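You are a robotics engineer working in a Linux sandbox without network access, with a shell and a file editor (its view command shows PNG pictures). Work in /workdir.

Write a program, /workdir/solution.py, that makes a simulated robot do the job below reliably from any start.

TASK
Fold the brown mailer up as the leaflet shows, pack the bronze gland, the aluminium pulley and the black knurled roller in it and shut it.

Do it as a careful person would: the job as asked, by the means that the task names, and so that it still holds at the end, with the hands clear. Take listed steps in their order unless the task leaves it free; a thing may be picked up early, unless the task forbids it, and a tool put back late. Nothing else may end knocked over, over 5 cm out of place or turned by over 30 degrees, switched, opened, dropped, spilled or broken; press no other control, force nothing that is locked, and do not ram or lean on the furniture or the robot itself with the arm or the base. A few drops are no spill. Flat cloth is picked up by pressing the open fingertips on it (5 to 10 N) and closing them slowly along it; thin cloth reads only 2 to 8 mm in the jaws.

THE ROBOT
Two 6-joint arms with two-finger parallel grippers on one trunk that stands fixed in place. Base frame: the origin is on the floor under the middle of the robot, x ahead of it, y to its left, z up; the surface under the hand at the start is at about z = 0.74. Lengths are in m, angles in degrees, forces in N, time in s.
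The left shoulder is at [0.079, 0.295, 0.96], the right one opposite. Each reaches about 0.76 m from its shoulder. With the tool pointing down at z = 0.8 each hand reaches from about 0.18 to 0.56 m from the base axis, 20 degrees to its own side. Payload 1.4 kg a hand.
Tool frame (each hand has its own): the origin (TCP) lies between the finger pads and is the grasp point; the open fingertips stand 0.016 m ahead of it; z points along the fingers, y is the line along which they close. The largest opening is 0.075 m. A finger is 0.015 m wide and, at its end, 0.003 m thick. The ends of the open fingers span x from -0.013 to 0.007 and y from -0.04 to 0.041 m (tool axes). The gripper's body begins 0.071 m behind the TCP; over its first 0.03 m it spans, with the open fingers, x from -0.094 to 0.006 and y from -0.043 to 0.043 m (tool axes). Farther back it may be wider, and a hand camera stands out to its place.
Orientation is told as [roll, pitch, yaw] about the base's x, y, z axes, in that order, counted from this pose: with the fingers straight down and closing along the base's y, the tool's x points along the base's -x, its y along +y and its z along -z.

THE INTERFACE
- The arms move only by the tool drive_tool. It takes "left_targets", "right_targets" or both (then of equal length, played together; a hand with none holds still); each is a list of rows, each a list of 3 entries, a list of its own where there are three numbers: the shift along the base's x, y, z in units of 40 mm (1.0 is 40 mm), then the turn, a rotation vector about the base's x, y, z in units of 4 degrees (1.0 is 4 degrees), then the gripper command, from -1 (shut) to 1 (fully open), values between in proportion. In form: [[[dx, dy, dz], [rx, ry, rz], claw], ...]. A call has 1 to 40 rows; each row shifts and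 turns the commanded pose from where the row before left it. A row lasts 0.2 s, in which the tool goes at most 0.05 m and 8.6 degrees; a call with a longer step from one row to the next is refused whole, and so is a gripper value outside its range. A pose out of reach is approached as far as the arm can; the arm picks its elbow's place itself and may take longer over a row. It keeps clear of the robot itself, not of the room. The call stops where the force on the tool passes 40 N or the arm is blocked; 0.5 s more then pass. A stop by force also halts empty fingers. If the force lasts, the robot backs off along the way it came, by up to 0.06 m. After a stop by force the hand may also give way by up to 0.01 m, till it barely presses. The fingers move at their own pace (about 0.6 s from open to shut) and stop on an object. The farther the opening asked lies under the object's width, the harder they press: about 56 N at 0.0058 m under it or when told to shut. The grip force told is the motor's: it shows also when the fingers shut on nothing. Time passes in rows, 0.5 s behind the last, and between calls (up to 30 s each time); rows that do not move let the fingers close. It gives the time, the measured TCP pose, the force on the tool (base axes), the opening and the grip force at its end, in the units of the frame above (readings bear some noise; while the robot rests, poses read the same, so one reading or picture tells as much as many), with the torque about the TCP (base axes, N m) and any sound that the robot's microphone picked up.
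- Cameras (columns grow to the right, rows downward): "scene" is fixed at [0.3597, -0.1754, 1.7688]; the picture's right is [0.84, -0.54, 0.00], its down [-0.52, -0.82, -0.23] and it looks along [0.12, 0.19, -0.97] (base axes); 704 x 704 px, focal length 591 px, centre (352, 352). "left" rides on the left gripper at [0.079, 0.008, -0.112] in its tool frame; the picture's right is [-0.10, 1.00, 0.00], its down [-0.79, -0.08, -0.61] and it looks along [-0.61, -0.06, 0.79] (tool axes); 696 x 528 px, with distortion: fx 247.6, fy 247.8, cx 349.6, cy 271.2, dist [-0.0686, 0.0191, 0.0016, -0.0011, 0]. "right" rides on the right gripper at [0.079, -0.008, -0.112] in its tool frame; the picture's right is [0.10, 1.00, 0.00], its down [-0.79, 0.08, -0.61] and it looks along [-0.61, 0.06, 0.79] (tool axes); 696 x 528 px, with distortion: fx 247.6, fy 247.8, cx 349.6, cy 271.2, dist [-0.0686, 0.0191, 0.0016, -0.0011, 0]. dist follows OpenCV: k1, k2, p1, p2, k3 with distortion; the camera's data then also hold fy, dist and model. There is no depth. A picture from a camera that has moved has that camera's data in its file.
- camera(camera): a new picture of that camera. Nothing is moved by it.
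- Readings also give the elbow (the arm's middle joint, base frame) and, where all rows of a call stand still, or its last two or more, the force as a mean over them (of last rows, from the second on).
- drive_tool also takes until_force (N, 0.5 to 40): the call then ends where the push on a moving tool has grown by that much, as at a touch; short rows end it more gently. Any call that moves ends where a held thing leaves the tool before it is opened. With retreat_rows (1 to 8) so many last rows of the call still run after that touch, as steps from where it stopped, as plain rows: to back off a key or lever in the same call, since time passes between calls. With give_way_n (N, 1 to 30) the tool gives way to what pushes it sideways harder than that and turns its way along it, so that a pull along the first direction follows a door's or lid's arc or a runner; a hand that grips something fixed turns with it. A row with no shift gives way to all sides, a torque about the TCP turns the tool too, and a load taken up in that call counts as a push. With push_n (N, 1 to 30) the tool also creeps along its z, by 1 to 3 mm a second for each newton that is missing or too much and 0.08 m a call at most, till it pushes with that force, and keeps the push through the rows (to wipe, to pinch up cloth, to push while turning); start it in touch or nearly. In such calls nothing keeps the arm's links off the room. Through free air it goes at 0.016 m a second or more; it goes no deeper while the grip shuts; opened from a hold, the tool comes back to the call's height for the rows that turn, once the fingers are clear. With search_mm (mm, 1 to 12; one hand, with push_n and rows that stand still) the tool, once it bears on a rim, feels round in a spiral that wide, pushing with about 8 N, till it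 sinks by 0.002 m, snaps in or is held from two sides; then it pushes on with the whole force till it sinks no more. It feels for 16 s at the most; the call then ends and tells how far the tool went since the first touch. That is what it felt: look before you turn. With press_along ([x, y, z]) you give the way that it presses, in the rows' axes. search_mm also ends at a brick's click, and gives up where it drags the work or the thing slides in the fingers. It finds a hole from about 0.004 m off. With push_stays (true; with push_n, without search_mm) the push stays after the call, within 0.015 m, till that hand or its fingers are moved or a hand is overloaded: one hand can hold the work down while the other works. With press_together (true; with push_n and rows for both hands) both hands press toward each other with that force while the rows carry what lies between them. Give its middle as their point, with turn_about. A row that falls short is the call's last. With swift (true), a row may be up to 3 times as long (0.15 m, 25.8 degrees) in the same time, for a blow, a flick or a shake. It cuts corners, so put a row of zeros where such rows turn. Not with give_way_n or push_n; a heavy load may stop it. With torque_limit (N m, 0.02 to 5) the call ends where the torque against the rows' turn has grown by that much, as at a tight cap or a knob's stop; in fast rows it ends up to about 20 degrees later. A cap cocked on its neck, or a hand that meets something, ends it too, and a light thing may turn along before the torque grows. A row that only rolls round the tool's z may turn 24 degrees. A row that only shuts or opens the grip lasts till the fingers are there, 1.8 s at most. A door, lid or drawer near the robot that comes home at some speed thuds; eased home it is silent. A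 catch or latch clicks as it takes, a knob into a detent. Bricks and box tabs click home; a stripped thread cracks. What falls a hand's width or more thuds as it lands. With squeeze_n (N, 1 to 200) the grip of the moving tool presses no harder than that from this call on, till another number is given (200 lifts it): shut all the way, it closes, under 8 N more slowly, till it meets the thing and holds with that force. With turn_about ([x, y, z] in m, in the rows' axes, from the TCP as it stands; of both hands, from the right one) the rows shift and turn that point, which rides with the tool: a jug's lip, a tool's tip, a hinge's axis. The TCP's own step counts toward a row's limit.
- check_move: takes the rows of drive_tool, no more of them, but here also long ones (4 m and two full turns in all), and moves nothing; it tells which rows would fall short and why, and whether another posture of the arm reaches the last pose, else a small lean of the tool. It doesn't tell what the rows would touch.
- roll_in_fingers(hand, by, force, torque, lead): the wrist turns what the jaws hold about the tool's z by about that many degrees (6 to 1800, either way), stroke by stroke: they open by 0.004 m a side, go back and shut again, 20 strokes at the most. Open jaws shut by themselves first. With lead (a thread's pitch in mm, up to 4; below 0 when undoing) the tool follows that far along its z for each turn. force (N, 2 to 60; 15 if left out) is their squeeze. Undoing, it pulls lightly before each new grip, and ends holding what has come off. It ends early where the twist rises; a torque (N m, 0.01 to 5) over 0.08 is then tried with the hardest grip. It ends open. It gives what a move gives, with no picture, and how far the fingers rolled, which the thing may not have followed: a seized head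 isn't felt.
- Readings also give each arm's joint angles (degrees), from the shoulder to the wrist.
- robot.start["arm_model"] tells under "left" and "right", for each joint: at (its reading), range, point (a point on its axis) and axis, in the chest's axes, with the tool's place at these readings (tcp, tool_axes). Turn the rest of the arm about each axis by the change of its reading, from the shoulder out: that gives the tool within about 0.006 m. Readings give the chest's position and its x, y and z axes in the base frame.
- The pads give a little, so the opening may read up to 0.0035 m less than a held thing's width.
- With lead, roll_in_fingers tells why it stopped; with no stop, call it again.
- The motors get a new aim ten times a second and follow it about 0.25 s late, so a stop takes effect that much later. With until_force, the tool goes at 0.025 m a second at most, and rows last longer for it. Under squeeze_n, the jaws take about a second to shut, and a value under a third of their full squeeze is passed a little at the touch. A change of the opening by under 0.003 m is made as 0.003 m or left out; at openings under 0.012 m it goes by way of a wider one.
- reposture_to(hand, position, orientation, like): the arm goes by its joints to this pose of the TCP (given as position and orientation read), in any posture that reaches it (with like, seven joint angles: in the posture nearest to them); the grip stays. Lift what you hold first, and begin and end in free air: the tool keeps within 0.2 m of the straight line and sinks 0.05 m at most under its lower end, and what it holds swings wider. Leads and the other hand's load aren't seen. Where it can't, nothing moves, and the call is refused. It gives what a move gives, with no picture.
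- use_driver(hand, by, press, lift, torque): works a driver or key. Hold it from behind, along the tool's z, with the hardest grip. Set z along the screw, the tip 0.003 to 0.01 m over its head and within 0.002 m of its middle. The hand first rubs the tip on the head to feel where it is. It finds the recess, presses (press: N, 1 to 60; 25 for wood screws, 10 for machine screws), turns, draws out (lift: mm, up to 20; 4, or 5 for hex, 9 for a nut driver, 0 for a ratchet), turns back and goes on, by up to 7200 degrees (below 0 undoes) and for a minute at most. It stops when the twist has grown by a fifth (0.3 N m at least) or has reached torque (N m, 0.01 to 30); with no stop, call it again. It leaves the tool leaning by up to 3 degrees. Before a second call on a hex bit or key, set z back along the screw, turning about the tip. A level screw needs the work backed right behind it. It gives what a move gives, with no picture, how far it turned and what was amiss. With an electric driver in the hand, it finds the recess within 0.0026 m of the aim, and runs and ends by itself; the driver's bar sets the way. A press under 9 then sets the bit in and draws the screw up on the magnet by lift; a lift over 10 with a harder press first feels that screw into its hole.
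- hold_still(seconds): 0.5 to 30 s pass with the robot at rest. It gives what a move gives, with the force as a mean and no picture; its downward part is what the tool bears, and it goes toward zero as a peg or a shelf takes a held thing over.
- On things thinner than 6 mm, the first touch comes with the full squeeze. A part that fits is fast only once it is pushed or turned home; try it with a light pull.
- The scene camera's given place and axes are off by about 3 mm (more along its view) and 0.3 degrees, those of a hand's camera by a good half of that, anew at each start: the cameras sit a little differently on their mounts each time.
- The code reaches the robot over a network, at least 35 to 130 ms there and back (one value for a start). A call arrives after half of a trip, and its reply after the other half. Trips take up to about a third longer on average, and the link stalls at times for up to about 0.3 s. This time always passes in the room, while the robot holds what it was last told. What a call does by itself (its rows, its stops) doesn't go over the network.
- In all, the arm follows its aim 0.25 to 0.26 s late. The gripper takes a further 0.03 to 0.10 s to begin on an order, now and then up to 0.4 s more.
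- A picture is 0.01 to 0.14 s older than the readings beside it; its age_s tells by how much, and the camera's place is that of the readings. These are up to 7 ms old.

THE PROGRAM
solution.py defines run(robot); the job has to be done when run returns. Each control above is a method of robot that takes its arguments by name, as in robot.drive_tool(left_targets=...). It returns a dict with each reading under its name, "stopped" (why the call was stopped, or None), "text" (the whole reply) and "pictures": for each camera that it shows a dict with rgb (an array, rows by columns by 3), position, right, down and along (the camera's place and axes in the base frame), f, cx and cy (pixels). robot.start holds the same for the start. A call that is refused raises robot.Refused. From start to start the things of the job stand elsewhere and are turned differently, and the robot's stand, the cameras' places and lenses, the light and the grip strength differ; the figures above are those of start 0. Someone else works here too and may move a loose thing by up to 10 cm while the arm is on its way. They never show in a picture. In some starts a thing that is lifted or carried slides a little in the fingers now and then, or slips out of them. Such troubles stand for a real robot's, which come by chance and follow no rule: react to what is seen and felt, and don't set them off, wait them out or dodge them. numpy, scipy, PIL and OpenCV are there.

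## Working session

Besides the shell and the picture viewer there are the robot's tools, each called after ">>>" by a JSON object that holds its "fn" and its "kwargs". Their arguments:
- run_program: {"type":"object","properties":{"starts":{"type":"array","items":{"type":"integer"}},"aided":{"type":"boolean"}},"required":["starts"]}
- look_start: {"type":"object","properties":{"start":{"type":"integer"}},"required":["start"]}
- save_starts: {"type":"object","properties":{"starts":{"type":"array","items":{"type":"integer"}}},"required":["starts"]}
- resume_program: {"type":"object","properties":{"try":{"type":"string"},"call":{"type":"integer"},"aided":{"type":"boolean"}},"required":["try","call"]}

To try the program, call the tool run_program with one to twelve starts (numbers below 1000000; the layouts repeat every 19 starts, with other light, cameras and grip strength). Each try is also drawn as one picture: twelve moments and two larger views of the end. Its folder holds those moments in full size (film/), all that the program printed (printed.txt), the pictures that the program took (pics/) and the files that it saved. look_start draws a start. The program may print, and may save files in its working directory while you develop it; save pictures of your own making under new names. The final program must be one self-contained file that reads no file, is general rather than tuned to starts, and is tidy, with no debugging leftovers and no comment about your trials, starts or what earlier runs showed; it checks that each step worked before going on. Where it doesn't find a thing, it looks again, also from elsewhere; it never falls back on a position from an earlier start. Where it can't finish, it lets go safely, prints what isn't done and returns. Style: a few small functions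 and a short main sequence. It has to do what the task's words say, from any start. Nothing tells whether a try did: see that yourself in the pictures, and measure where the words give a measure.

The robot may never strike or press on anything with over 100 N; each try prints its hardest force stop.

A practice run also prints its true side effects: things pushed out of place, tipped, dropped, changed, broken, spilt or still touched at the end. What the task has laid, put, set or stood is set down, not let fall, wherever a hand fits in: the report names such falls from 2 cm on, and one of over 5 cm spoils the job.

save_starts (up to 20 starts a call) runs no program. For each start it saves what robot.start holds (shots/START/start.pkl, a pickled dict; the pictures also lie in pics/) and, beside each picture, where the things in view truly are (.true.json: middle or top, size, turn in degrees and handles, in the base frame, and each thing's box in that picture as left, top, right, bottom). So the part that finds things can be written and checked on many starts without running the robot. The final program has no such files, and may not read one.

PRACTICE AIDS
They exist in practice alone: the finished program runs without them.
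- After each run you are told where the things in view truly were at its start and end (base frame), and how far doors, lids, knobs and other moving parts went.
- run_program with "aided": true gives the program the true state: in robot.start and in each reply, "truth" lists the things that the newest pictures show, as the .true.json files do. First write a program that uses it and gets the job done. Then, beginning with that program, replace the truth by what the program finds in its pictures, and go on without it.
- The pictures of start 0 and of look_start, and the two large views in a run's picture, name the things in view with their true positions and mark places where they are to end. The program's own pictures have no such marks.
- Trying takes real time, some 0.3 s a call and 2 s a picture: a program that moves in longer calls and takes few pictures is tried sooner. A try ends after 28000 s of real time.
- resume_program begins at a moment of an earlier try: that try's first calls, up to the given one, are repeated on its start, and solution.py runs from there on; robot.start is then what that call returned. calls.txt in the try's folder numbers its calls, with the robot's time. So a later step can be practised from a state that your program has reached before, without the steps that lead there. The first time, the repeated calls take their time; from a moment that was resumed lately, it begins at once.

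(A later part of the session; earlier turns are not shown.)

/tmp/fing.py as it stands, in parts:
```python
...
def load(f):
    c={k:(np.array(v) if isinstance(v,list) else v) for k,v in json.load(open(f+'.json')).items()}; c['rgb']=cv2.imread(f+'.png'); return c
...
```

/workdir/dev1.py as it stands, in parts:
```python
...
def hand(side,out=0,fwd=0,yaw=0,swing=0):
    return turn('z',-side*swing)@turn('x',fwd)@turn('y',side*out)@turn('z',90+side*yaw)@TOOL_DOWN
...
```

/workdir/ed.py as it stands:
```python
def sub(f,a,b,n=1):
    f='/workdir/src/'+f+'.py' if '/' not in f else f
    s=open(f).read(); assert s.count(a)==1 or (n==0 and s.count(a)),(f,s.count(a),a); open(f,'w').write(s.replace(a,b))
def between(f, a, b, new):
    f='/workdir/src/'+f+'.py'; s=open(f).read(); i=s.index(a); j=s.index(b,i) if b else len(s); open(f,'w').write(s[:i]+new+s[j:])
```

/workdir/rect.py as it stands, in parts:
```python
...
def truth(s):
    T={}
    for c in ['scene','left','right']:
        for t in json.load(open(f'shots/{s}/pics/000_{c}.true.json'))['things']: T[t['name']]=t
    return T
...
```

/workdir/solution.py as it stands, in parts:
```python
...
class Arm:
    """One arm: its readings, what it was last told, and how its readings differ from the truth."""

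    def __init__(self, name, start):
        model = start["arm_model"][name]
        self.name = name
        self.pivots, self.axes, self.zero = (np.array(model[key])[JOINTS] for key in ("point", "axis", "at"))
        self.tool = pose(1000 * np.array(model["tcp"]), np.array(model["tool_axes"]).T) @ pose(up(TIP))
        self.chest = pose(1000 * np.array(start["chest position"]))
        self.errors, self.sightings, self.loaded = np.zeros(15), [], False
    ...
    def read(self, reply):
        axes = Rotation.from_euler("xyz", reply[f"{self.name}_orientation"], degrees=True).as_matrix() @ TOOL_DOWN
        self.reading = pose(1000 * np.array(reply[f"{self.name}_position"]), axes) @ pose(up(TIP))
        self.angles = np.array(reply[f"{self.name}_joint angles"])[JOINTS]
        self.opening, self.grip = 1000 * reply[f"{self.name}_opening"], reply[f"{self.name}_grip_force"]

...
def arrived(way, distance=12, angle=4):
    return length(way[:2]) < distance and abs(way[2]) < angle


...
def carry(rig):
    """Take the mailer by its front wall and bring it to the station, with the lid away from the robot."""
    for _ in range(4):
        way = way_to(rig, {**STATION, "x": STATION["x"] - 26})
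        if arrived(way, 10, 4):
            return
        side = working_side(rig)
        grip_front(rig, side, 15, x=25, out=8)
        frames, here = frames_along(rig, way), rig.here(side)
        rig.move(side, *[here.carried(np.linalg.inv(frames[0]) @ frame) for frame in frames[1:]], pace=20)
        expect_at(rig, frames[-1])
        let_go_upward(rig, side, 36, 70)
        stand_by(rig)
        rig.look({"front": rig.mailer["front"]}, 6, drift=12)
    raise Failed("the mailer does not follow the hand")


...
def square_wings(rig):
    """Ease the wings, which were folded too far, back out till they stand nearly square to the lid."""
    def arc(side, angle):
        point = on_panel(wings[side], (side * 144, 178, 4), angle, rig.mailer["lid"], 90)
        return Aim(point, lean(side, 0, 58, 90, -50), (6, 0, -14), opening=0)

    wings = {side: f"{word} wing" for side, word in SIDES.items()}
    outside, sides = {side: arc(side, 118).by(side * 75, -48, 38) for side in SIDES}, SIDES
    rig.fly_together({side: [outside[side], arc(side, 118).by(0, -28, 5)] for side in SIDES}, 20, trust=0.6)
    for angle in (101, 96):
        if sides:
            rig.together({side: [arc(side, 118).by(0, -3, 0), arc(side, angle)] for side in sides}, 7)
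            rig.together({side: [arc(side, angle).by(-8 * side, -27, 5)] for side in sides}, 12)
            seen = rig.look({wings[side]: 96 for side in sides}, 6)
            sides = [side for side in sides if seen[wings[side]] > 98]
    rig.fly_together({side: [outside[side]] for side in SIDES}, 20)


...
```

```bash
cd /workdir && head -32 runs/125_start352/log.txt | tr -s ' ' | cut -c1-200
```

```text
[231 t0] ===== 10 fold the back wall 
[234 t0] LOOK fold_back<noted [373.5 -4.6 -90.8] [0.5 4.4 0.2] sh0.90 F=78 B=42 Fl=16 lfe=-5 
[238 t326] mv fly_together<fly r [185. 0. 7.] e[3.6 3.5 3. ] || [373. -9. -91.] t0 F=80 lfe=-4 rfe=-4
[242 t328] mv move<hold_down r [185. 0. 3.] e[ 8.2 1.4 -4.5] F[ 0. 0. -20.] a[ 0.6 -2.4 -0. ] || [373. -9. -91.] t0 F=80 lfe=-4 rfe=-4
[246 t329] mv row 2 [-225.6 19.2 141.4] FL [-0.6, -0.4, 1.0] FR [-0.4, -1.2, 19.9] [193. 1.4 -1.4] || [373. -9. -91.] t0 lfe=-4 rfe=-4
[250 t331] mv row 4 [-210. 50.6 125.1] FL [1.9, 0.5, -0.3] FR [-0.9, 0.1, 20.7] [193. 1.4 -1.4] || [373. -9. -91.] t0 rfe=-4
[254 t332] mv row 6 [-196.8 79.5 106.9] FL [-3.4, -0.6, 0.5] FR [-0.1, -1.7, 19.5] [192.4 1. -1.2] || [373. -9. -91.] t0 rfe=-4
[258 t333] mv row 8 [-181.7 107.8 89.2] FL [-1.4, -1.0, 0.7] FR [-0.3, -0.5, 20.0] [192.5 0.9 -1.2] || [373. -9. -91.] t0 rfe=-4
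[262 t334] mv row 10 [-166.6 134.8 69.9] FL [-1.9, 0.0, 0.3] FR [0.0, -0.9, 20.1] [192.4 0.9 -1.2] || [373. -9. -91.] t0 rfe=-4
[266 t336] mv row 12 [-130.6 137.5 65.5] FL [-1.6, -0.1, -0.8] FR [-0.1, 0.9, 20.1] [192.5 0.9 -1.2] || [373. -9. -91.] t0 rfe=-4
[270 t337] mv row 14 [-95.7 138.5 55.3] FL [-3.8, -0.1, 0.3] FR [-0.5, 0.3, 20.0] [192.5 0.9 -1.2] || [373. -9. -91.] t5 B=43 ro=4 rfe=-4
[274 t338] mv row 16 [-69. 146.5 57.5] FL [-3.6, 3.5, 2.2] FR [-0.5, 0.0, 18.2] [192.7 0.9 -1.2] || [374. -10. -91.] t9 B=40 Fl=18 lw=-4 ro=6 rfe=-6
[278 t339] mv row 18 [-64.2 137.4 74.5] FL [3.1, 2.4, -0.2] FR [-0.5, -0.9, 21.8] [192.7 0.9 -1.2] || [374. -11. -91.] t11 B=42 Fl=18 lw=3 ro=6 rfe=-6
[282 t340] mv row 20 [-60.4 120.7 92.2] FL [3.5, 1.6, -0.1] FR [-0.5, -1.4, 21.8] [192.7 0.9 -1.2] || [374. -11. -91.] t12 B=50 Fl=18 lw=4 ro=7 rt=4 rfe=-7
[286 t342] mv row 22 [-59.9 96.5 102.6] FL [-2.7, -0.5, 1.2] FR [0.7, -1.6, 21.8] [192.6 0.9 -1.2] || [374. -11. -91.] t12 B=62 Fl=18 lw=5 ro=7 rbe=-4 rfe=-7
[290 t343] mv row 24 [-59.6 74.8 109.1] FL [2.1, 1.1, -1.5] FR [0.3, -1.6, 21.9] [192.5 0.9 -1.2] || [374. -11. -91.] t11 B=80 ro=6 rbe=-6 rfe=-6
[294 t344] mv row 26 [-60.3 61.3 102.9] FL [-1.2, -0.3, -0.7] FR [0.5, -1.1, 21.7] [192.5 0.8 -1.2] || [374. -10. -91.] t8 B=90 lfe=-4 ro=3 rbe=-4 rfe=-5
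[298 t345] mv row 28 [-59.4 48.5 93. ] FL [-1.0, 0.2, 0.0] FR [-0.2, -0.2, 20.4] [192.6 0.8 -1.2] || [374. -9. -91.] t0 B=98 Fl=18 lfe=-4 rfe=-5
[302 t346] mv row 30 [-54.9 44.5 88.8] FL [4.7, -1.7, 0.4] FR [-0.3, -1.4, 21.6] [192.5 0.8 -1.2] || [374. -9. -91.] t0 B=101 Fl=18 rfe=-5
[306 t348] mv row 32 [-53.6 39.9 80.6] FL [5.0, 0.1, 0.9] FR [-0.5, -1.5, 21.3] [192.5 0.8 -1.2] || [373. -9. -91.] t0 B=104 Fl=18 rfe=-5
[310 t349] mv row 34 [-52.7 39.8 70.3] FL [2.7, 0.0, 0.4] FR [-0.7, -1.2, 21.8] [192.6 0.8 -1.2] || [373. -9. -91.] t0 B=106 lfe=-4 rfe=-5
[314 t350] mv row 36 [-51.7 31.9 66.9] FL [0.6, 0.3, 5.1] FR [0.2, -1.4, 21.8] [192.6 0.9 -1.3] || [373. -9. -91.] t0 B=113 lfe=-4 rfe=-5
[318 t351] mv row 38 [-51.7 16.5 57.6] FL [0.3, 0.0, 4.7] FR [0.1, -1.5, 20.6] [192.6 0.9 -1.3] || [373. -9. -91.] t0 F=80 B=129 lfe=-4
[322 t352] mv row 40 [-51.2 11.7 52.4] FL [1.6, 1.0, 3.6] FR [-0.3, -1.8, 22.9] [192.6 0.9 -1.3] || [373. -9. -91.] t0 F=80 B=132 lfe=-4
[322 t352] mv move<fold_back l [-55. 14.4 41.2] e[ 3.8 -2.7 11.2] 
[326 t354] mv move<press_over l [-55. 14.4 41.2] e[-0.1 3.9 0.8] F[ 0. -1.2 -5. ] a[ 1.1 -0.5 -0.1] || [373. -9. -91.] t0 F=80 B=136 lfe=-4
[330 t355] mv move<press_over l [-55. 14.8 41.6] e[-0.8 0.3 -1.8] F[ 0. -2.5 -10. ] a[ 0.5 0.1 -0.3] || [373. -9. -91.] t0 F=80 B=138 lbe=-4 lfe=-4 rbe=-4
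[334 t357] mv move<press_over l [-55. 12.1 38.7] e[-1. 0.4 -2.1] F[ 0. -3.8 -15. ] a[ 0.2 -0.3 -0.4] || [373. -9. -91.] t0 F=80 B=142 lbe=-10 lfe=-4 rbe=-10
[338 t358] mv move<press_over l [-55. 9.4 35.5] e[-2.8 -1.5 -3.8] F[ 0. -5. -20.] a[-0. 0.2 -0.6] || [373. -9. -91.] t0 F=80 B=145 lbe=-18 lfe=-4 rbe=-18
[342 t360] mv move<press_over l [-55. 5.5 29.7] e[-2.8 0. -1.3] F[ 0. -5.9 -23.6] a[ 0.3 0. -0.6] || [373. -9. -91.] t0 F=80 B=149 lbe=-27 lfe=-4 rbe=-27
[346 t361] mv move<press_over l [-55. 3.6 26.2] e[-3. 0.2 -0.3] F[ 0. -6.3 -25.2] a[ 0.2 0.3 -0.5] || [373. -9. -91.] t0 F=79 B=151 lbe=-34 lfe=-4 rbe=-34 rfe=-5
[350 t363] mv move<press_over l [-55. 3.6 26.1] e[-1.9 1.1 0.2] F[ 0. -4.5 -18.7] a[ 0.4 0.1 -0.3] || [373. -9. -91.] t0 F=76 B=152 lbe=-43 lfe=-4 rbe=-43 rfe=-5
```

```bash
cd /workdir && python3 - <<'E'
from ed import *
sub('f_fold','''STATION["x"] - 26})
        if arrived(way, 10, 4):''','''STATION["x"] - 30})
        if arrived(way, 16):''')
sub('g_shut','for angle in (101, 96):','for angle in (101, 96, 91):')
E
cat build.sh; ./build.sh; wc -l solution.py; python3 -m pyflakes solution.py 2>&1 | head; python3 - <<'E'
import ast,re
s=open('/workdir/solution.py').read(); t=ast.parse(s)
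names=[n.name for n in ast.walk(t) if isinstance(n,(ast.FunctionDef,ast.ClassDef))]+[x.id for n in t.body if isinstance(n,ast.Assign) for tt in n.targets for x in ast.walk(tt) if isinstance(x,ast.Name)]
print('unused:',[n for n in names if len(re.findall(r'\b'+n+r'\b',s))<2])
print('longest line',max(map(len,s.split('\n'))), 'longest functions', sorted(((n.end_lineno-n.lineno+1,n.name) for n in ast.walk(t) if isinstance(n,ast.FunctionDef)))[-6:])
print([l for l in s.split('\n') if '#' in l and not l.startswith('# ---')], re.findall(r'open\(|truth|pickle|print\(.*',s))
E
cat inbox2.py
```

```text
#!/bin/bash
# build.sh            -> clean solution.py ; build.sh dev [extra files] -> with dev hook
cd /workdir; F="src/a_geometry.py src/b_vision.py src/b2_room.py src/c_arms.py src/d_rig.py src/e_prepare.py src/f_fold.py src/g_shut.py src/h_main.py"
if [ "$1" = dev ]; then shift; cat $F src/z_dev.py "$@" > solution.py; else cat $F > solution.py; fi; python3 -m py_compile solution.py
1802 solution.py
python3.13: No module named pyflakes
unused: ['run']
longest line 149 longest functions [(26, 'set_back_upright'), (26, 'visible_edges'), (27, 'die_cut'), (27, 'raise_back'), (33, 'refine'), (36, 'fold_front')]
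[] ['truth', 'print(f"Stopped because {trouble}. Not done:", "; ".join(name for name, *_ in STEPS[number:]))', 'print("The mailer is folded, packed and shut.")']
"""inbox2.py RUN: clean runs: scene picture after packing and at the end, one pair a start"""
import glob,os,sys,json,numpy as np
from PIL import Image,ImageDraw
D=sorted(glob.glob(f'runs/{int(sys.argv[1]):03d}_start*'),key=lambda d:int(d.split('start')[-1]))
W=Image.new('RGB',(1600,200*((len(D)+2)//3)))
W=Image.new('RGB',(6*260,260*((len(D)+2)//3)))
for k,d in enumerate(D):
    F=sorted(glob.glob(d+'/pics/*_scene.png'),key=lambda f:int(os.path.basename(f).split('_')[0]))
    for j,f in enumerate((F[-9],F[-1])):
        p=json.load(open(f[:-4]+'.json')); v=np.array([0.40,0,0.77])-p['position']; z=v@p['along']
        c=np.array([v@p['right'],v@p['down']])/z*p['f']+(p['cx'],p['cy']); r=0.15/z*p['f']
        i=Image.open(f).convert('RGB').crop((c[0]-r,c[1]-r,c[0]+r,c[1]+r)).resize((260,260),Image.BICUBIC)
        ImageDraw.Draw(i).text((3,3),d.split('start')[-1]+' '+os.path.basename(f)[:-10],fill=(255,255,0)); W.paste(i,((k%3*2+j)*260,k//3*260))
W.save('v/a.png')
```

```bash
cd /workdir && python3 - <<'E'
from ed import *
sub('c_arms','and how its readings differ from the truth.','and how far off its readings are.')
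sub('/workdir/inbox2.py',"    for j,f in enumerate((F[-9],F[-1])):","""    def hand(f):
        n=int(os.path.basename(f).split('_')[0]); g=glob.glob(d+f'/pics/{n+1:03d}_left.json')
        return np.array(json.load(open(g[0]))['position']) if g else np.zeros(3)
    packed=[f for f in F[:-5] if np.linalg.norm(hand(f)-hand(F[-1]))<0.03][-1]
    for j,f in enumerate((packed,F[-1])):""")
E
python3 inbox2.py 124; ./build.sh; cp solution.py solution_c18.py; grep -c "dev hook" solution.py
```

```text
0
```

View /workdir/v/a.png

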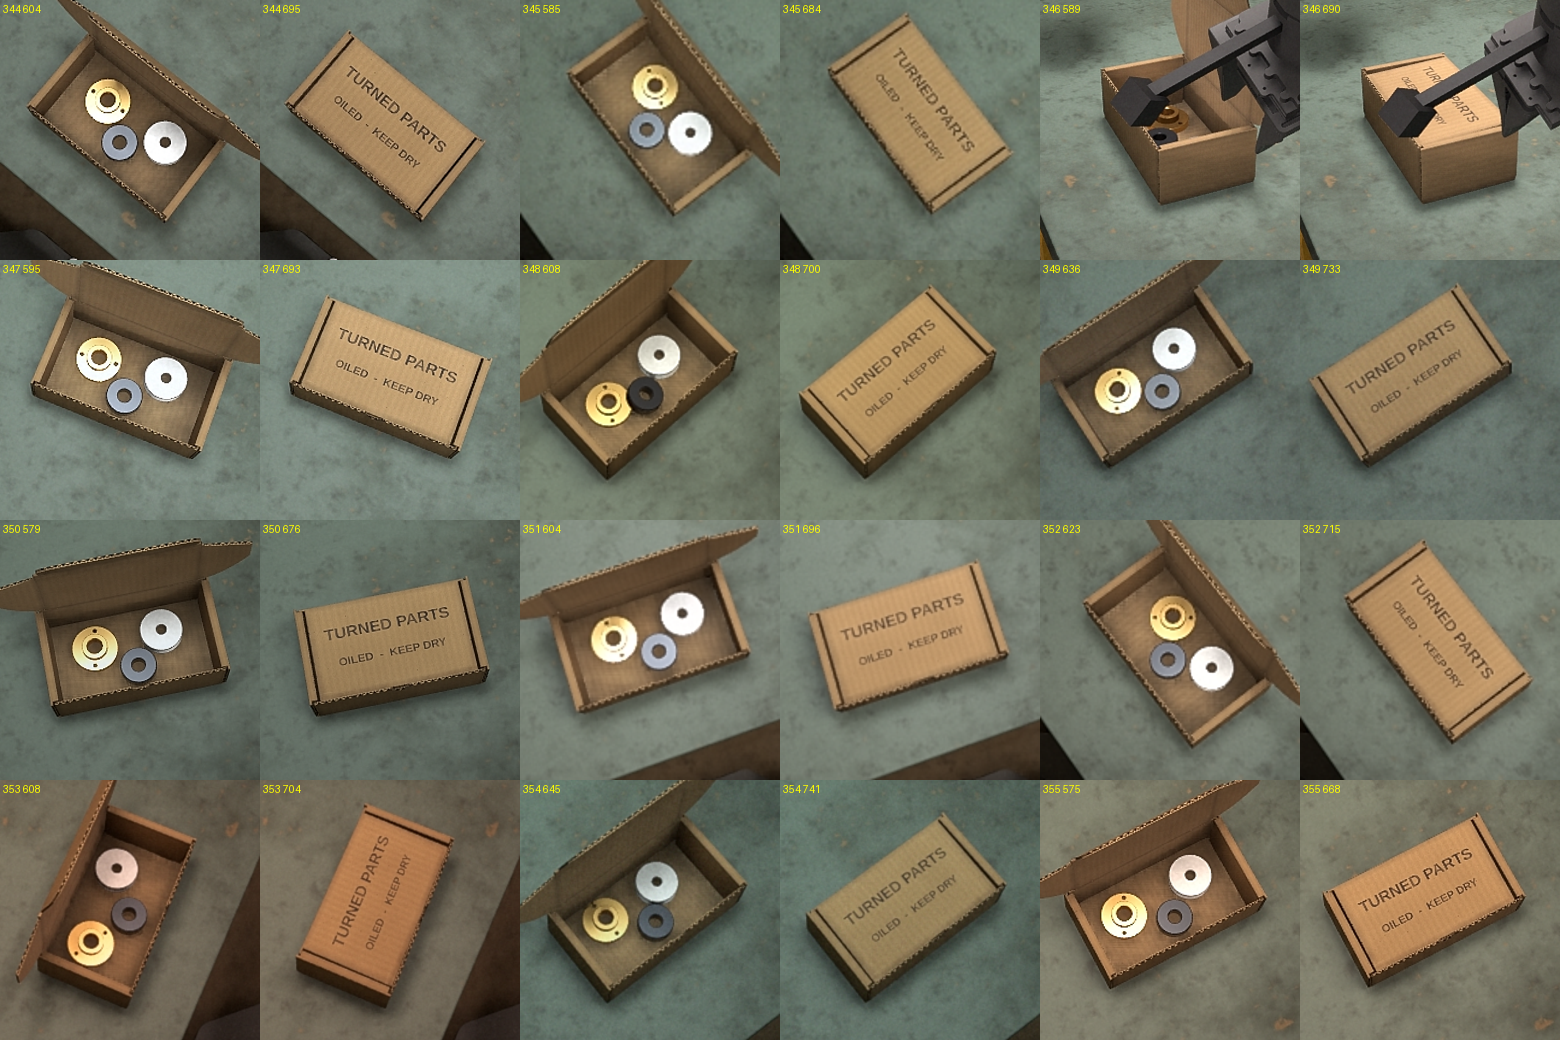

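>>> {"fn": "run_program", "kwargs": {"starts": [400,401,402,403,404,405,406,407,408,409,410,411]}}

```text
start 400: the program ran to its end; ended at 918 s after 651 calls; force stops 0; side effects: none; picture: runs/126_start400/film.png
truly, at the start (base frame, m): brown mailer middle [0.4, -0.045, 0.741], turned -100.0 degrees; bronze gland middle [0.366, 0.366, 0.748], turned -113.0 degrees; brown mailer inside top [0.404, -0.046, 0.743], turned -100.0 degrees; aluminium pulley middle [0.541, 0.176, 0.748], turned -103.0 degrees; black knurled roller middle [0.541, -0.247, 0.748], turned -36.0 degrees; brown mailer left front ear middle [0.335, 0.086, 0.741], turned to -0.0 degrees (shut 90.0, open 0.0); brown mailer right front ear middle [0.296, -0.148, 0.741], turned to -0.0 degrees (shut 90.0, open 0.0); brown mailer right outer wall middle [0.378, -0.175, 0.741], turned to -0.0 degrees (shut 90.0, open 0.0); brown mailer left wall top middle [0.428, 0.12, 0.741], turned to 0.0 degrees (shut 90.0, open 0.0); brown mailer left inner wall middle [0.434, 0.155, 0.741], turned to 0.0 degrees (shut 90.0, open 0.0); brown mailer left outer wall middle [0.422, 0.084, 0.741], turned to -0.0 degrees (shut 90.0, open 0.0); brown mailer right wall top middle [0.372, -0.211, 0.741], turned to 0.0 degrees (shut 90.0, open 0.0); brown mailer front wall middle [0.315, -0.031, 0.741], turned to 0.0 degrees (shut 90.0, open 0.0); brown mailer right inner wall middle [0.367, -0.246, 0.741], turned to 0.0 degrees (shut 90.0, open 0.0); brown mailer right back ear middle [0.465, -0.177, 0.741], turned to 0.0 degrees (shut 90.0, open 0.0); brown mailer left back ear middle [0.504, 0.058, 0.741], turned to 0.0 degrees (shut 90.0, open 0.0)
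truly, at the end (base frame, m): brown mailer middle [0.411, -0.001, 0.741], turned -89.0 degrees; brown mailer left wall top middle [0.409, 0.094, 0.808], turned to 89.8 degrees (shut 90.0, open 0.0); brown mailer right wall top middle [0.413, -0.096, 0.808], turned to 89.3 degrees (shut 90.0, open 0.0); brown mailer left outer wall middle [0.409, 0.098, 0.775], turned to 89.6 degrees (shut 90.0, open 0.0); brown mailer left inner wall middle [0.409, 0.091, 0.775], turned to 89.6 degrees (shut 90.0, open 0.0); brown mailer right outer wall middle [0.413, -0.099, 0.775], turned to 89.6 degrees (shut 90.0, open 0.0); brown mailer left lid wing middle [0.41, 0.081, 0.781], turned to 103.1 degrees (shut 90.0, open 0.0); brown mailer right inner wall middle [0.413, -0.092, 0.775], turned to 90.1 degrees (shut 90.0, open 0.0); brown mailer right lid wing middle [0.414, -0.086, 0.781], turned to 92.8 degrees (shut 90.0, open 0.0); brown mailer lid middle [0.411, -0.001, 0.805], turned to 91.4 degrees (shut 90.0, open 0.0); brown mailer front wall middle [0.356, -0.002, 0.774], turned to 89.2 degrees (shut 90.0, open 0.0); brown mailer tuck flap middle [0.359, -0.002, 0.773], turned to 88.2 degrees (shut 90.0, open 0.0); brown mailer back wall middle [0.464, 0.0, 0.775], turned to 91.1 degrees (shut 90.0, open 0.0)
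truly, parts that move: brown mailer left front ear turns from 90 (shut) to 0 (open) degrees: -0 at the start, -12.3 to 165 on the way, 89.6 at the end; brown mailer right front ear turns from 90 (shut) to 0 (open) degrees: -0 at the start, -12.3 to 159.7 on the way, 89.5 at the end; brown mailer right outer wall turns from 90 (shut) to 0 (open) degrees: -0 at the start, -0 to 90.5 on the way, 89.6 at the end; brown mailer left wall top turns from 90 (shut) to 0 (open) degrees: 0 at the start, 0 to 98.6 on the way, 89.8 at the end; brown mailer left inner wall turns from 90 (shut) to 0 (open) degrees: 0 at the start, 0 to 111 on the way, 89.6 at the end; brown mailer left outer wall turns from 90 (shut) to 0 (open) degrees: -0 at the start, -0 to 90.5 on the way, 89.6 at the end; brown mailer right wall top turns from 90 (shut) to 0 (open) degrees: 0 at the start, -0.3 to 98.7 on the way, 89.3 at the end; brown mailer front wall turns from 90 (shut) to 0 (open) degrees: 0 at the start, 0 to 140.9 on the way, 89.2 at the end
The mailer is folded, packed and shut.

start 401: the program ran to its end; ended at 903 s after 641 calls; force stops 0; side effects: none; picture: runs/126_start401/film.png
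truly, at the start (base frame, m): brown mailer middle [0.456, 0.145, 0.741], turned -171.0 degrees; bronze gland middle [0.443, 0.372, 0.748], turned 109.0 degrees; brown mailer inside top [0.456, 0.141, 0.743], turned -171.0 degrees; aluminium pulley middle [0.562, 0.32, 0.748], turned 95.0 degrees; black knurled roller middle [0.416, -0.26, 0.748], turned 106.0 degrees; brown mailer right lid wing middle [0.373, -0.043, 0.741], turned to 0.0 degrees (shut 90.0, open 0.0); brown mailer right back ear middle [0.352, 0.042, 0.741], turned to 0.0 degrees (shut 90.0, open 0.0); brown mailer right front ear middle [0.325, 0.211, 0.741], turned to -0.0 degrees (shut 90.0, open 0.0); brown mailer right inner wall middle [0.255, 0.113, 0.741], turned to -0.0 degrees (shut 90.0, open 0.0); brown mailer right wall top middle [0.29, 0.119, 0.741], turned to -0.0 degrees (shut 90.0, open 0.0); brown mailer right outer wall middle [0.326, 0.124, 0.741], turned to -0.0 degrees (shut 90.0, open 0.0); brown mailer front wall middle [0.442, 0.231, 0.741], turned to 0.0 degrees (shut 90.0, open 0.0); brown mailer lid middle [0.483, -0.025, 0.741], turned to -0.0 degrees (shut 90.0, open 0.0); brown mailer back wall middle [0.47, 0.059, 0.741], turned to -0.0 degrees (shut 90.0, open 0.0); brown mailer tuck flap middle [0.496, -0.106, 0.741], turned to -0.0 degrees (shut 90.0, open 0.0); brown mailer left front ear middle [0.559, 0.249, 0.741], turned to -0.0 degrees (shut 90.0, open 0.0)
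truly, at the end (base frame, m): brown mailer right wall top middle [0.401, -0.093, 0.808], turned to 89.6 degrees (shut 90.0, open 0.0); brown mailer left wall top middle [0.403, 0.098, 0.808], turned to 90.2 degrees (shut 90.0, open 0.0); brown mailer right outer wall middle [0.401, -0.096, 0.775], turned to 89.6 degrees (shut 90.0, open 0.0); brown mailer left outer wall middle [0.403, 0.101, 0.775], turned to 89.6 degrees (shut 90.0, open 0.0); brown mailer right inner wall middle [0.401, -0.089, 0.775], turned to 89.8 degrees (shut 90.0, open 0.0); brown mailer right lid wing middle [0.402, -0.084, 0.781], turned to 91.1 degrees (shut 90.0, open 0.0); brown mailer left inner wall middle [0.403, 0.094, 0.775], turned to 89.2 degrees (shut 90.0, open 0.0); brown mailer left lid wing middle [0.404, 0.088, 0.781], turned to 93.4 degrees (shut 90.0, open 0.0); brown mailer lid middle [0.402, 0.002, 0.805], turned to 91.4 degrees (shut 90.0, open 0.0); brown mailer front wall middle [0.347, 0.003, 0.774], turned to 89.2 degrees (shut 90.0, open 0.0); brown mailer tuck flap middle [0.35, 0.003, 0.773], turned to 88.2 degrees (shut 90.0, open 0.0); brown mailer back wall middle [0.455, 0.002, 0.775], turned to 91.2 degrees (shut 90.0, open 0.0)
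truly, parts that move: brown mailer right lid wing turns from 90 (shut) to 0 (open) degrees: 0 at the start, 0 to 172 on the way, 91.1 at the end; brown mailer right back ear turns from 90 (shut) to 0 (open) degrees: 0 at the start, -53.5 to 167.5 on the way, 89.5 at the end; brown mailer right front ear turns from 90 (shut) to 0 (open) degrees: -0 at the start, -8.5 to 163.3 on the way, 89.5 at the end; brown mailer right inner wall turns from 90 (shut) to 0 (open) degrees: -0 at the start, -0 to 111 on the way, 89.8 at the end; brown mailer right wall top turns from 90 (shut) to 0 (open) degrees: -0 at the start, -0.3 to 98.7 on the way, 89.6 at the end; brown mailer right outer wall turns from 90 (shut) to 0 (open) degrees: -0 at the start, -0 to 90.5 on the way, 89.6 at the end; brown mailer front wall turns from 90 (shut) to 0 (open) degrees: 0 at the start, 0 to 139.1 on the way, 89.2 at the end; brown mailer lid turns from 90 (shut) to 0 (open) degrees: -0 at the start, -2.7 to 91.4 on the way, 91.4 at the end
The mailer is folded, packed and shut.

start 402: the program ran to its end; ended at 953 s after 645 calls; force stops 0; side effects: none; picture: runs/126_start402/film.png
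truly, at the start (base frame, m): brown mailer middle [0.432, -0.168, 0.741], turned -40.0 degrees; bronze gland middle [0.375, 0.171, 0.748], turned -133.0 degrees; brown mailer inside top [0.435, -0.165, 0.743], turned -40.0 degrees; aluminium pulley middle [0.547, 0.244, 0.748], turned 97.0 degrees; black knurled roller middle [0.476, -0.385, 0.748], turned 9.0 degrees; brown mailer front wall middle [0.377, -0.235, 0.741], turned to 0.0 degrees (shut 90.0, open 0.0); brown mailer left front ear middle [0.286, -0.158, 0.741], turned to -0.0 degrees (shut 90.0, open 0.0); brown mailer left outer wall middle [0.331, -0.084, 0.741], turned to -0.0 degrees (shut 90.0, open 0.0); brown mailer right front ear middle [0.469, -0.31, 0.741], turned to -0.0 degrees (shut 90.0, open 0.0); brown mailer left wall top middle [0.303, -0.061, 0.741], turned to 0.0 degrees (shut 90.0, open 0.0); brown mailer left inner wall middle [0.276, -0.038, 0.741], turned to 0.0 degrees (shut 90.0, open 0.0); brown mailer back wall middle [0.488, -0.101, 0.741], turned to -0.0 degrees (shut 90.0, open 0.0); brown mailer right outer wall middle [0.533, -0.252, 0.741], turned to -0.0 degrees (shut 90.0, open 0.0); brown mailer left back ear middle [0.396, -0.026, 0.741], turned to 0.0 degrees (shut 90.0, open 0.0); brown mailer right wall top middle [0.561, -0.276, 0.741], turned to 0.0 degrees (shut 90.0, open 0.0); brown mailer right back ear middle [0.578, -0.179, 0.741], turned to 0.0 degrees (shut 90.0, open 0.0)
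truly, at the end (base frame, m): brown mailer middle [0.405, -0.001, 0.741], turned -90.0 degrees; brown mailer left wall top middle [0.405, 0.094, 0.808], turned to 89.7 degrees (shut 90.0, open 0.0); brown mailer right wall top middle [0.406, -0.096, 0.808], turned to 88.6 degrees (shut 90.0, open 0.0); brown mailer left outer wall middle [0.405, 0.097, 0.775], turned to 89.6 degrees (shut 90.0, open 0.0); brown mailer right outer wall middle [0.406, -0.1, 0.775], turned to 89.6 degrees (shut 90.0, open 0.0); brown mailer left inner wall middle [0.405, 0.09, 0.775], turned to 89.7 degrees (shut 90.0, open 0.0); brown mailer right inner wall middle [0.406, -0.092, 0.775], turned to 90.7 degrees (shut 90.0, open 0.0); brown mailer right lid wing middle [0.407, -0.087, 0.781], turned to 91.9 degrees (shut 90.0, open 0.0); brown mailer left lid wing middle [0.406, 0.083, 0.781], turned to 97.2 degrees (shut 90.0, open 0.0); brown mailer lid middle [0.406, -0.001, 0.805], turned to 91.4 degrees (shut 90.0, open 0.0); brown mailer front wall middle [0.351, -0.001, 0.774], turned to 89.2 degrees (shut 90.0, open 0.0); brown mailer tuck flap middle [0.354, -0.001, 0.773], turned to 88.2 degrees (shut 90.0, open 0.0); brown mailer back wall middle [0.459, -0.001, 0.775], turned to 91.1 degrees (shut 90.0, open 0.0)
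truly, parts that move: brown mailer front wall turns from 90 (shut) to 0 (open) degrees: 0 at the start, 0 to 136.4 on the way, 89.2 at the end; brown mailer left front ear turns from 90 (shut) to 0 (open) degrees: -0 at the start, -3.4 to 166.2 on the way, 89.9 at the end; brown mailer left outer wall turns from 90 (shut) to 0 (open) degrees: -0 at the start, -0 to 90.5 on the way, 89.6 at the end; brown mailer right front ear turns from 90 (shut) to 0 (open) degrees: -0 at the start, -3.4 to 160.5 on the way, 89.5 at the end; brown mailer left wall top turns from 90 (shut) to 0 (open) degrees: 0 at the start, 0 to 98.8 on the way, 89.7 at the end; brown mailer left inner wall turns from 90 (shut) to 0 (open) degrees: 0 at the start, 0 to 110.9 on the way, 89.7 at the end; brown mailer back wall turns from 90 (shut) to 0 (open) degrees: -0 at the start, -0 to 157.7 on the way, 91.1 at the end; brown mailer right outer wall turns from 90 (shut) to 0 (open) degrees: -0 at the start, -0 to 90.5 on the way, 89.6 at the end
The mailer is folded, packed and shut.

start 403: the program ran to its end; ended at 907 s after 636 calls; force stops 0; side effects: none; picture: runs/126_start403/film.png
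truly, at the start (base frame, m): brown mailer middle [0.5, -0.004, 0.741], turned 35.0 degrees; bronze gland middle [0.381, 0.416, 0.748], turned 142.0 degrees; brown mailer inside top [0.497, -0.001, 0.743], turned 35.0 degrees; aluminium pulley middle [0.486, 0.318, 0.748], turned -1.0 degrees; black knurled roller middle [0.382, -0.178, 0.748], turned -124.0 degrees; brown mailer left inner wall middle [0.332, -0.12, 0.741], turned to 0.0 degrees (shut 90.0, open 0.0); brown mailer left wall top middle [0.361, -0.099, 0.741], turned to 0.0 degrees (shut 90.0, open 0.0); brown mailer left outer wall middle [0.391, -0.079, 0.741], turned to -0.0 degrees (shut 90.0, open 0.0); brown mailer left back ear middle [0.353, -0.001, 0.741], turned to 0.0 degrees (shut 90.0, open 0.0); brown mailer left front ear middle [0.451, -0.142, 0.741], turned to -0.0 degrees (shut 90.0, open 0.0); brown mailer left lid wing middle [0.31, 0.074, 0.741], turned to 0.0 degrees (shut 90.0, open 0.0); brown mailer tuck flap middle [0.355, 0.205, 0.741], turned to -0.0 degrees (shut 90.0, open 0.0); brown mailer back wall middle [0.45, 0.068, 0.741], turned to -0.0 degrees (shut 90.0, open 0.0); brown mailer front wall middle [0.549, -0.075, 0.741], turned to 0.0 degrees (shut 90.0, open 0.0); brown mailer lid middle [0.401, 0.138, 0.741], turned to -0.0 degrees (shut 90.0, open 0.0); brown mailer right lid wing middle [0.493, 0.201, 0.741], turned to 0.0 degrees (shut 90.0, open 0.0)
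truly, at the end (base frame, m): brown mailer right wall top middle [0.396, -0.095, 0.808], turned to 89.2 degrees (shut 90.0, open 0.0); brown mailer left wall top middle [0.391, 0.095, 0.808], turned to 86.0 degrees (shut 90.0, open 0.0); brown mailer right outer wall middle [0.396, -0.099, 0.775], turned to 89.6 degrees (shut 90.0, open 0.0); brown mailer left outer wall middle [0.391, 0.098, 0.775], turned to 89.6 degrees (shut 90.0, open 0.0); brown mailer left inner wall middle [0.391, 0.091, 0.776], turned to 93.4 degrees (shut 90.0, open 0.0); brown mailer right inner wall middle [0.396, -0.092, 0.775], turned to 90.2 degrees (shut 90.0, open 0.0); brown mailer right lid wing middle [0.397, -0.086, 0.781], turned to 93.6 degrees (shut 90.0, open 0.0); brown mailer left lid wing middle [0.393, 0.085, 0.781], turned to 94.4 degrees (shut 90.0, open 0.0); brown mailer lid middle [0.394, 0.0, 0.805], turned to 91.4 degrees (shut 90.0, open 0.0); brown mailer front wall middle [0.339, -0.002, 0.774], turned to 89.2 degrees (shut 90.0, open 0.0); brown mailer tuck flap middle [0.342, -0.001, 0.773], turned to 88.2 degrees (shut 90.0, open 0.0); brown mailer back wall middle [0.447, 0.001, 0.775], turned to 91.2 degrees (shut 90.0, open 0.0)
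truly, parts that move: brown mailer left inner wall turns from 90 (shut) to 0 (open) degrees: 0 at the start, 0 to 110.9 on the way, 93.4 at the end; brown mailer left wall top turns from 90 (shut) to 0 (open) degrees: 0 at the start, -0.1 to 98.7 on the way, 86 at the end; brown mailer left outer wall turns from 90 (shut) to 0 (open) degrees: -0 at the start, -0 to 90.5 on the way, 89.6 at the end; brown mailer left back ear turns from 90 (shut) to 0 (open) degrees: 0 at the start, -49.6 to 166.5 on the way, 89.5 at the end; brown mailer left front ear turns from 90 (shut) to 0 (open) degrees: -0 at the start, -13.5 to 166.6 on the way, 89.5 at the end; brown mailer left lid wing turns from 90 (shut) to 0 (open) degrees: 0 at the start, 0 to 172 on the way, 94.4 at the end; brown mailer tuck flap turns from 90 (shut) to 0 (open) degrees: -0 at the start, -0 to 130.8 on the way, 88.2 at the end; brown mailer back wall turns from 90 (shut) to 0 (open) degrees: -0 at the start, -0 to 153.8 on the way, 91.2 at the end
The mailer is folded, packed and shut.

start 404: the program ran to its end; ended at 938 s after 628 calls; force stops 0; side effects: none; picture: runs/126_start404/film.png
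truly, at the start (base frame, m): brown mailer middle [0.394, 0.085, 0.741], turned -47.0 degrees; bronze gland middle [0.487, 0.342, 0.748], turned -77.0 degrees; brown mailer inside top [0.397, 0.087, 0.743], turned -47.0 degrees; aluminium pulley middle [0.339, 0.38, 0.748], turned 89.0 degrees; black knurled roller middle [0.581, -0.125, 0.748], turned 164.0 degrees; brown mailer front wall middle [0.331, 0.025, 0.741], turned to 0.0 degrees (shut 90.0, open 0.0); brown mailer right front ear middle [0.413, -0.061, 0.741], turned to -0.0 degrees (shut 90.0, open 0.0); brown mailer left back ear middle [0.375, 0.23, 0.741], turned to 0.0 degrees (shut 90.0, open 0.0); brown mailer left inner wall middle [0.254, 0.233, 0.741], turned to 0.0 degrees (shut 90.0, open 0.0); brown mailer left wall top middle [0.279, 0.207, 0.741], turned to 0.0 degrees (shut 90.0, open 0.0); brown mailer left front ear middle [0.25, 0.112, 0.741], turned to -0.0 degrees (shut 90.0, open 0.0); brown mailer left outer wall middle [0.304, 0.18, 0.741], turned to -0.0 degrees (shut 90.0, open 0.0); brown mailer left lid wing middle [0.443, 0.284, 0.741], turned to 0.0 degrees (shut 90.0, open 0.0); brown mailer right outer wall middle [0.484, -0.011, 0.741], turned to -0.0 degrees (shut 90.0, open 0.0); brown mailer right wall top middle [0.509, -0.037, 0.741], turned to 0.0 degrees (shut 90.0, open 0.0); brown mailer back wall middle [0.458, 0.144, 0.741], turned to -0.0 degrees (shut 90.0, open 0.0)
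truly, at the end (base frame, m): brown mailer left wall top middle [0.409, 0.096, 0.808], turned to 90.1 degrees (shut 90.0, open 0.0); brown mailer right wall top middle [0.41, -0.095, 0.808], turned to 89.4 degrees (shut 90.0, open 0.0); brown mailer left outer wall middle [0.409, 0.099, 0.775], turned to 89.6 degrees (shut 90.0, open 0.0); brown mailer right outer wall middle [0.41, -0.098, 0.775], turned to 89.6 degrees (shut 90.0, open 0.0); brown mailer left inner wall middle [0.409, 0.092, 0.775], turned to 89.3 degrees (shut 90.0, open 0.0); brown mailer right inner wall middle [0.41, -0.091, 0.775], turned to 90.0 degrees (shut 90.0, open 0.0); brown mailer left lid wing middle [0.411, 0.085, 0.781], turned to 95.3 degrees (shut 90.0, open 0.0); brown mailer right lid wing middle [0.412, -0.084, 0.781], turned to 95.3 degrees (shut 90.0, open 0.0); brown mailer lid middle [0.41, 0.0, 0.805], turned to 91.4 degrees (shut 90.0, open 0.0); brown mailer front wall middle [0.355, 0.0, 0.774], turned to 89.2 degrees (shut 90.0, open 0.0); brown mailer tuck flap middle [0.358, 0.0, 0.773], turned to 88.2 degrees (shut 90.0, open 0.0); brown mailer back wall middle [0.463, 0.001, 0.775], turned to 91.1 degrees (shut 90.0, open 0.0); leaflet middle [0.749, 0.081, 0.873], turned -88.0 degrees
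truly, parts that move: brown mailer front wall turns from 90 (shut) to 0 (open) degrees: 0 at the start, 0 to 138.5 on the way, 89.2 at the end; brown mailer right front ear turns from 90 (shut) to 0 (open) degrees: -0 at the start, -7.2 to 163.7 on the way, 89.5 at the end; brown mailer left back ear turns from 90 (shut) to 0 (open) degrees: 0 at the start, -69.9 to 172 on the way, 89.5 at the end; brown mailer left inner wall turns from 90 (shut) to 0 (open) degrees: 0 at the start, 0 to 111.1 on the way, 89.3 at the end; brown mailer left wall top turns from 90 (shut) to 0 (open) degrees: 0 at the start, 0 to 98.5 on the way, 90.1 at the end; brown mailer left front ear turns from 90 (shut) to 0 (open) degrees: -0 at the start, -7.2 to 165.6 on the way, 89.5 at the end; brown mailer left outer wall turns from 90 (shut) to 0 (open) degrees: -0 at the start, -0 to 90.5 on the way, 89.6 at the end; brown mailer left lid wing turns from 90 (shut) to 0 (open) degrees: 0 at the start, -1.3 to 172 on the way, 95.3 at the end
The mailer is folded, packed and shut.

start 405: the program ran to its end; ended at 981 s after 687 calls; force stops 0; side effects: none; picture: runs/126_start405/film.png
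truly, at the start (base frame, m): brown mailer middle [0.525, 0.049, 0.741], turned 106.0 degrees; bronze gland middle [0.621, 0.323, 0.748], turned -28.0 degrees; aluminium pulley middle [0.325, 0.308, 0.748], turned -28.0 degrees; black knurled roller middle [0.372, -0.167, 0.748], turned 91.0 degrees; brown mailer left lid wing middle [0.39, -0.106, 0.741], turned to 0.0 degrees (shut 90.0, open 0.0); brown mailer tuck flap middle [0.281, -0.022, 0.741], turned to -0.0 degrees (shut 90.0, open 0.0); brown mailer lid middle [0.359, 0.001, 0.741], turned to -0.0 degrees (shut 90.0, open 0.0); brown mailer left back ear middle [0.476, -0.089, 0.741], turned to 0.0 degrees (shut 90.0, open 0.0); brown mailer back wall middle [0.441, 0.025, 0.741], turned to -0.0 degrees (shut 90.0, open 0.0); brown mailer right lid wing middle [0.328, 0.108, 0.741], turned to 0.0 degrees (shut 90.0, open 0.0); brown mailer right back ear middle [0.409, 0.139, 0.741], turned to 0.0 degrees (shut 90.0, open 0.0); brown mailer right inner wall middle [0.468, 0.245, 0.741], turned to 0.0 degrees (shut 90.0, open 0.0); brown mailer left outer wall middle [0.561, -0.077, 0.741], turned to -0.0 degrees (shut 90.0, open 0.0); brown mailer right wall top middle [0.478, 0.21, 0.741], turned to 0.0 degrees (shut 90.0, open 0.0); brown mailer left wall top middle [0.572, -0.112, 0.741], turned to 0.0 degrees (shut 90.0, open 0.0); brown mailer right outer wall middle [0.488, 0.175, 0.741], turned to -0.0 degrees (shut 90.0, open 0.0)
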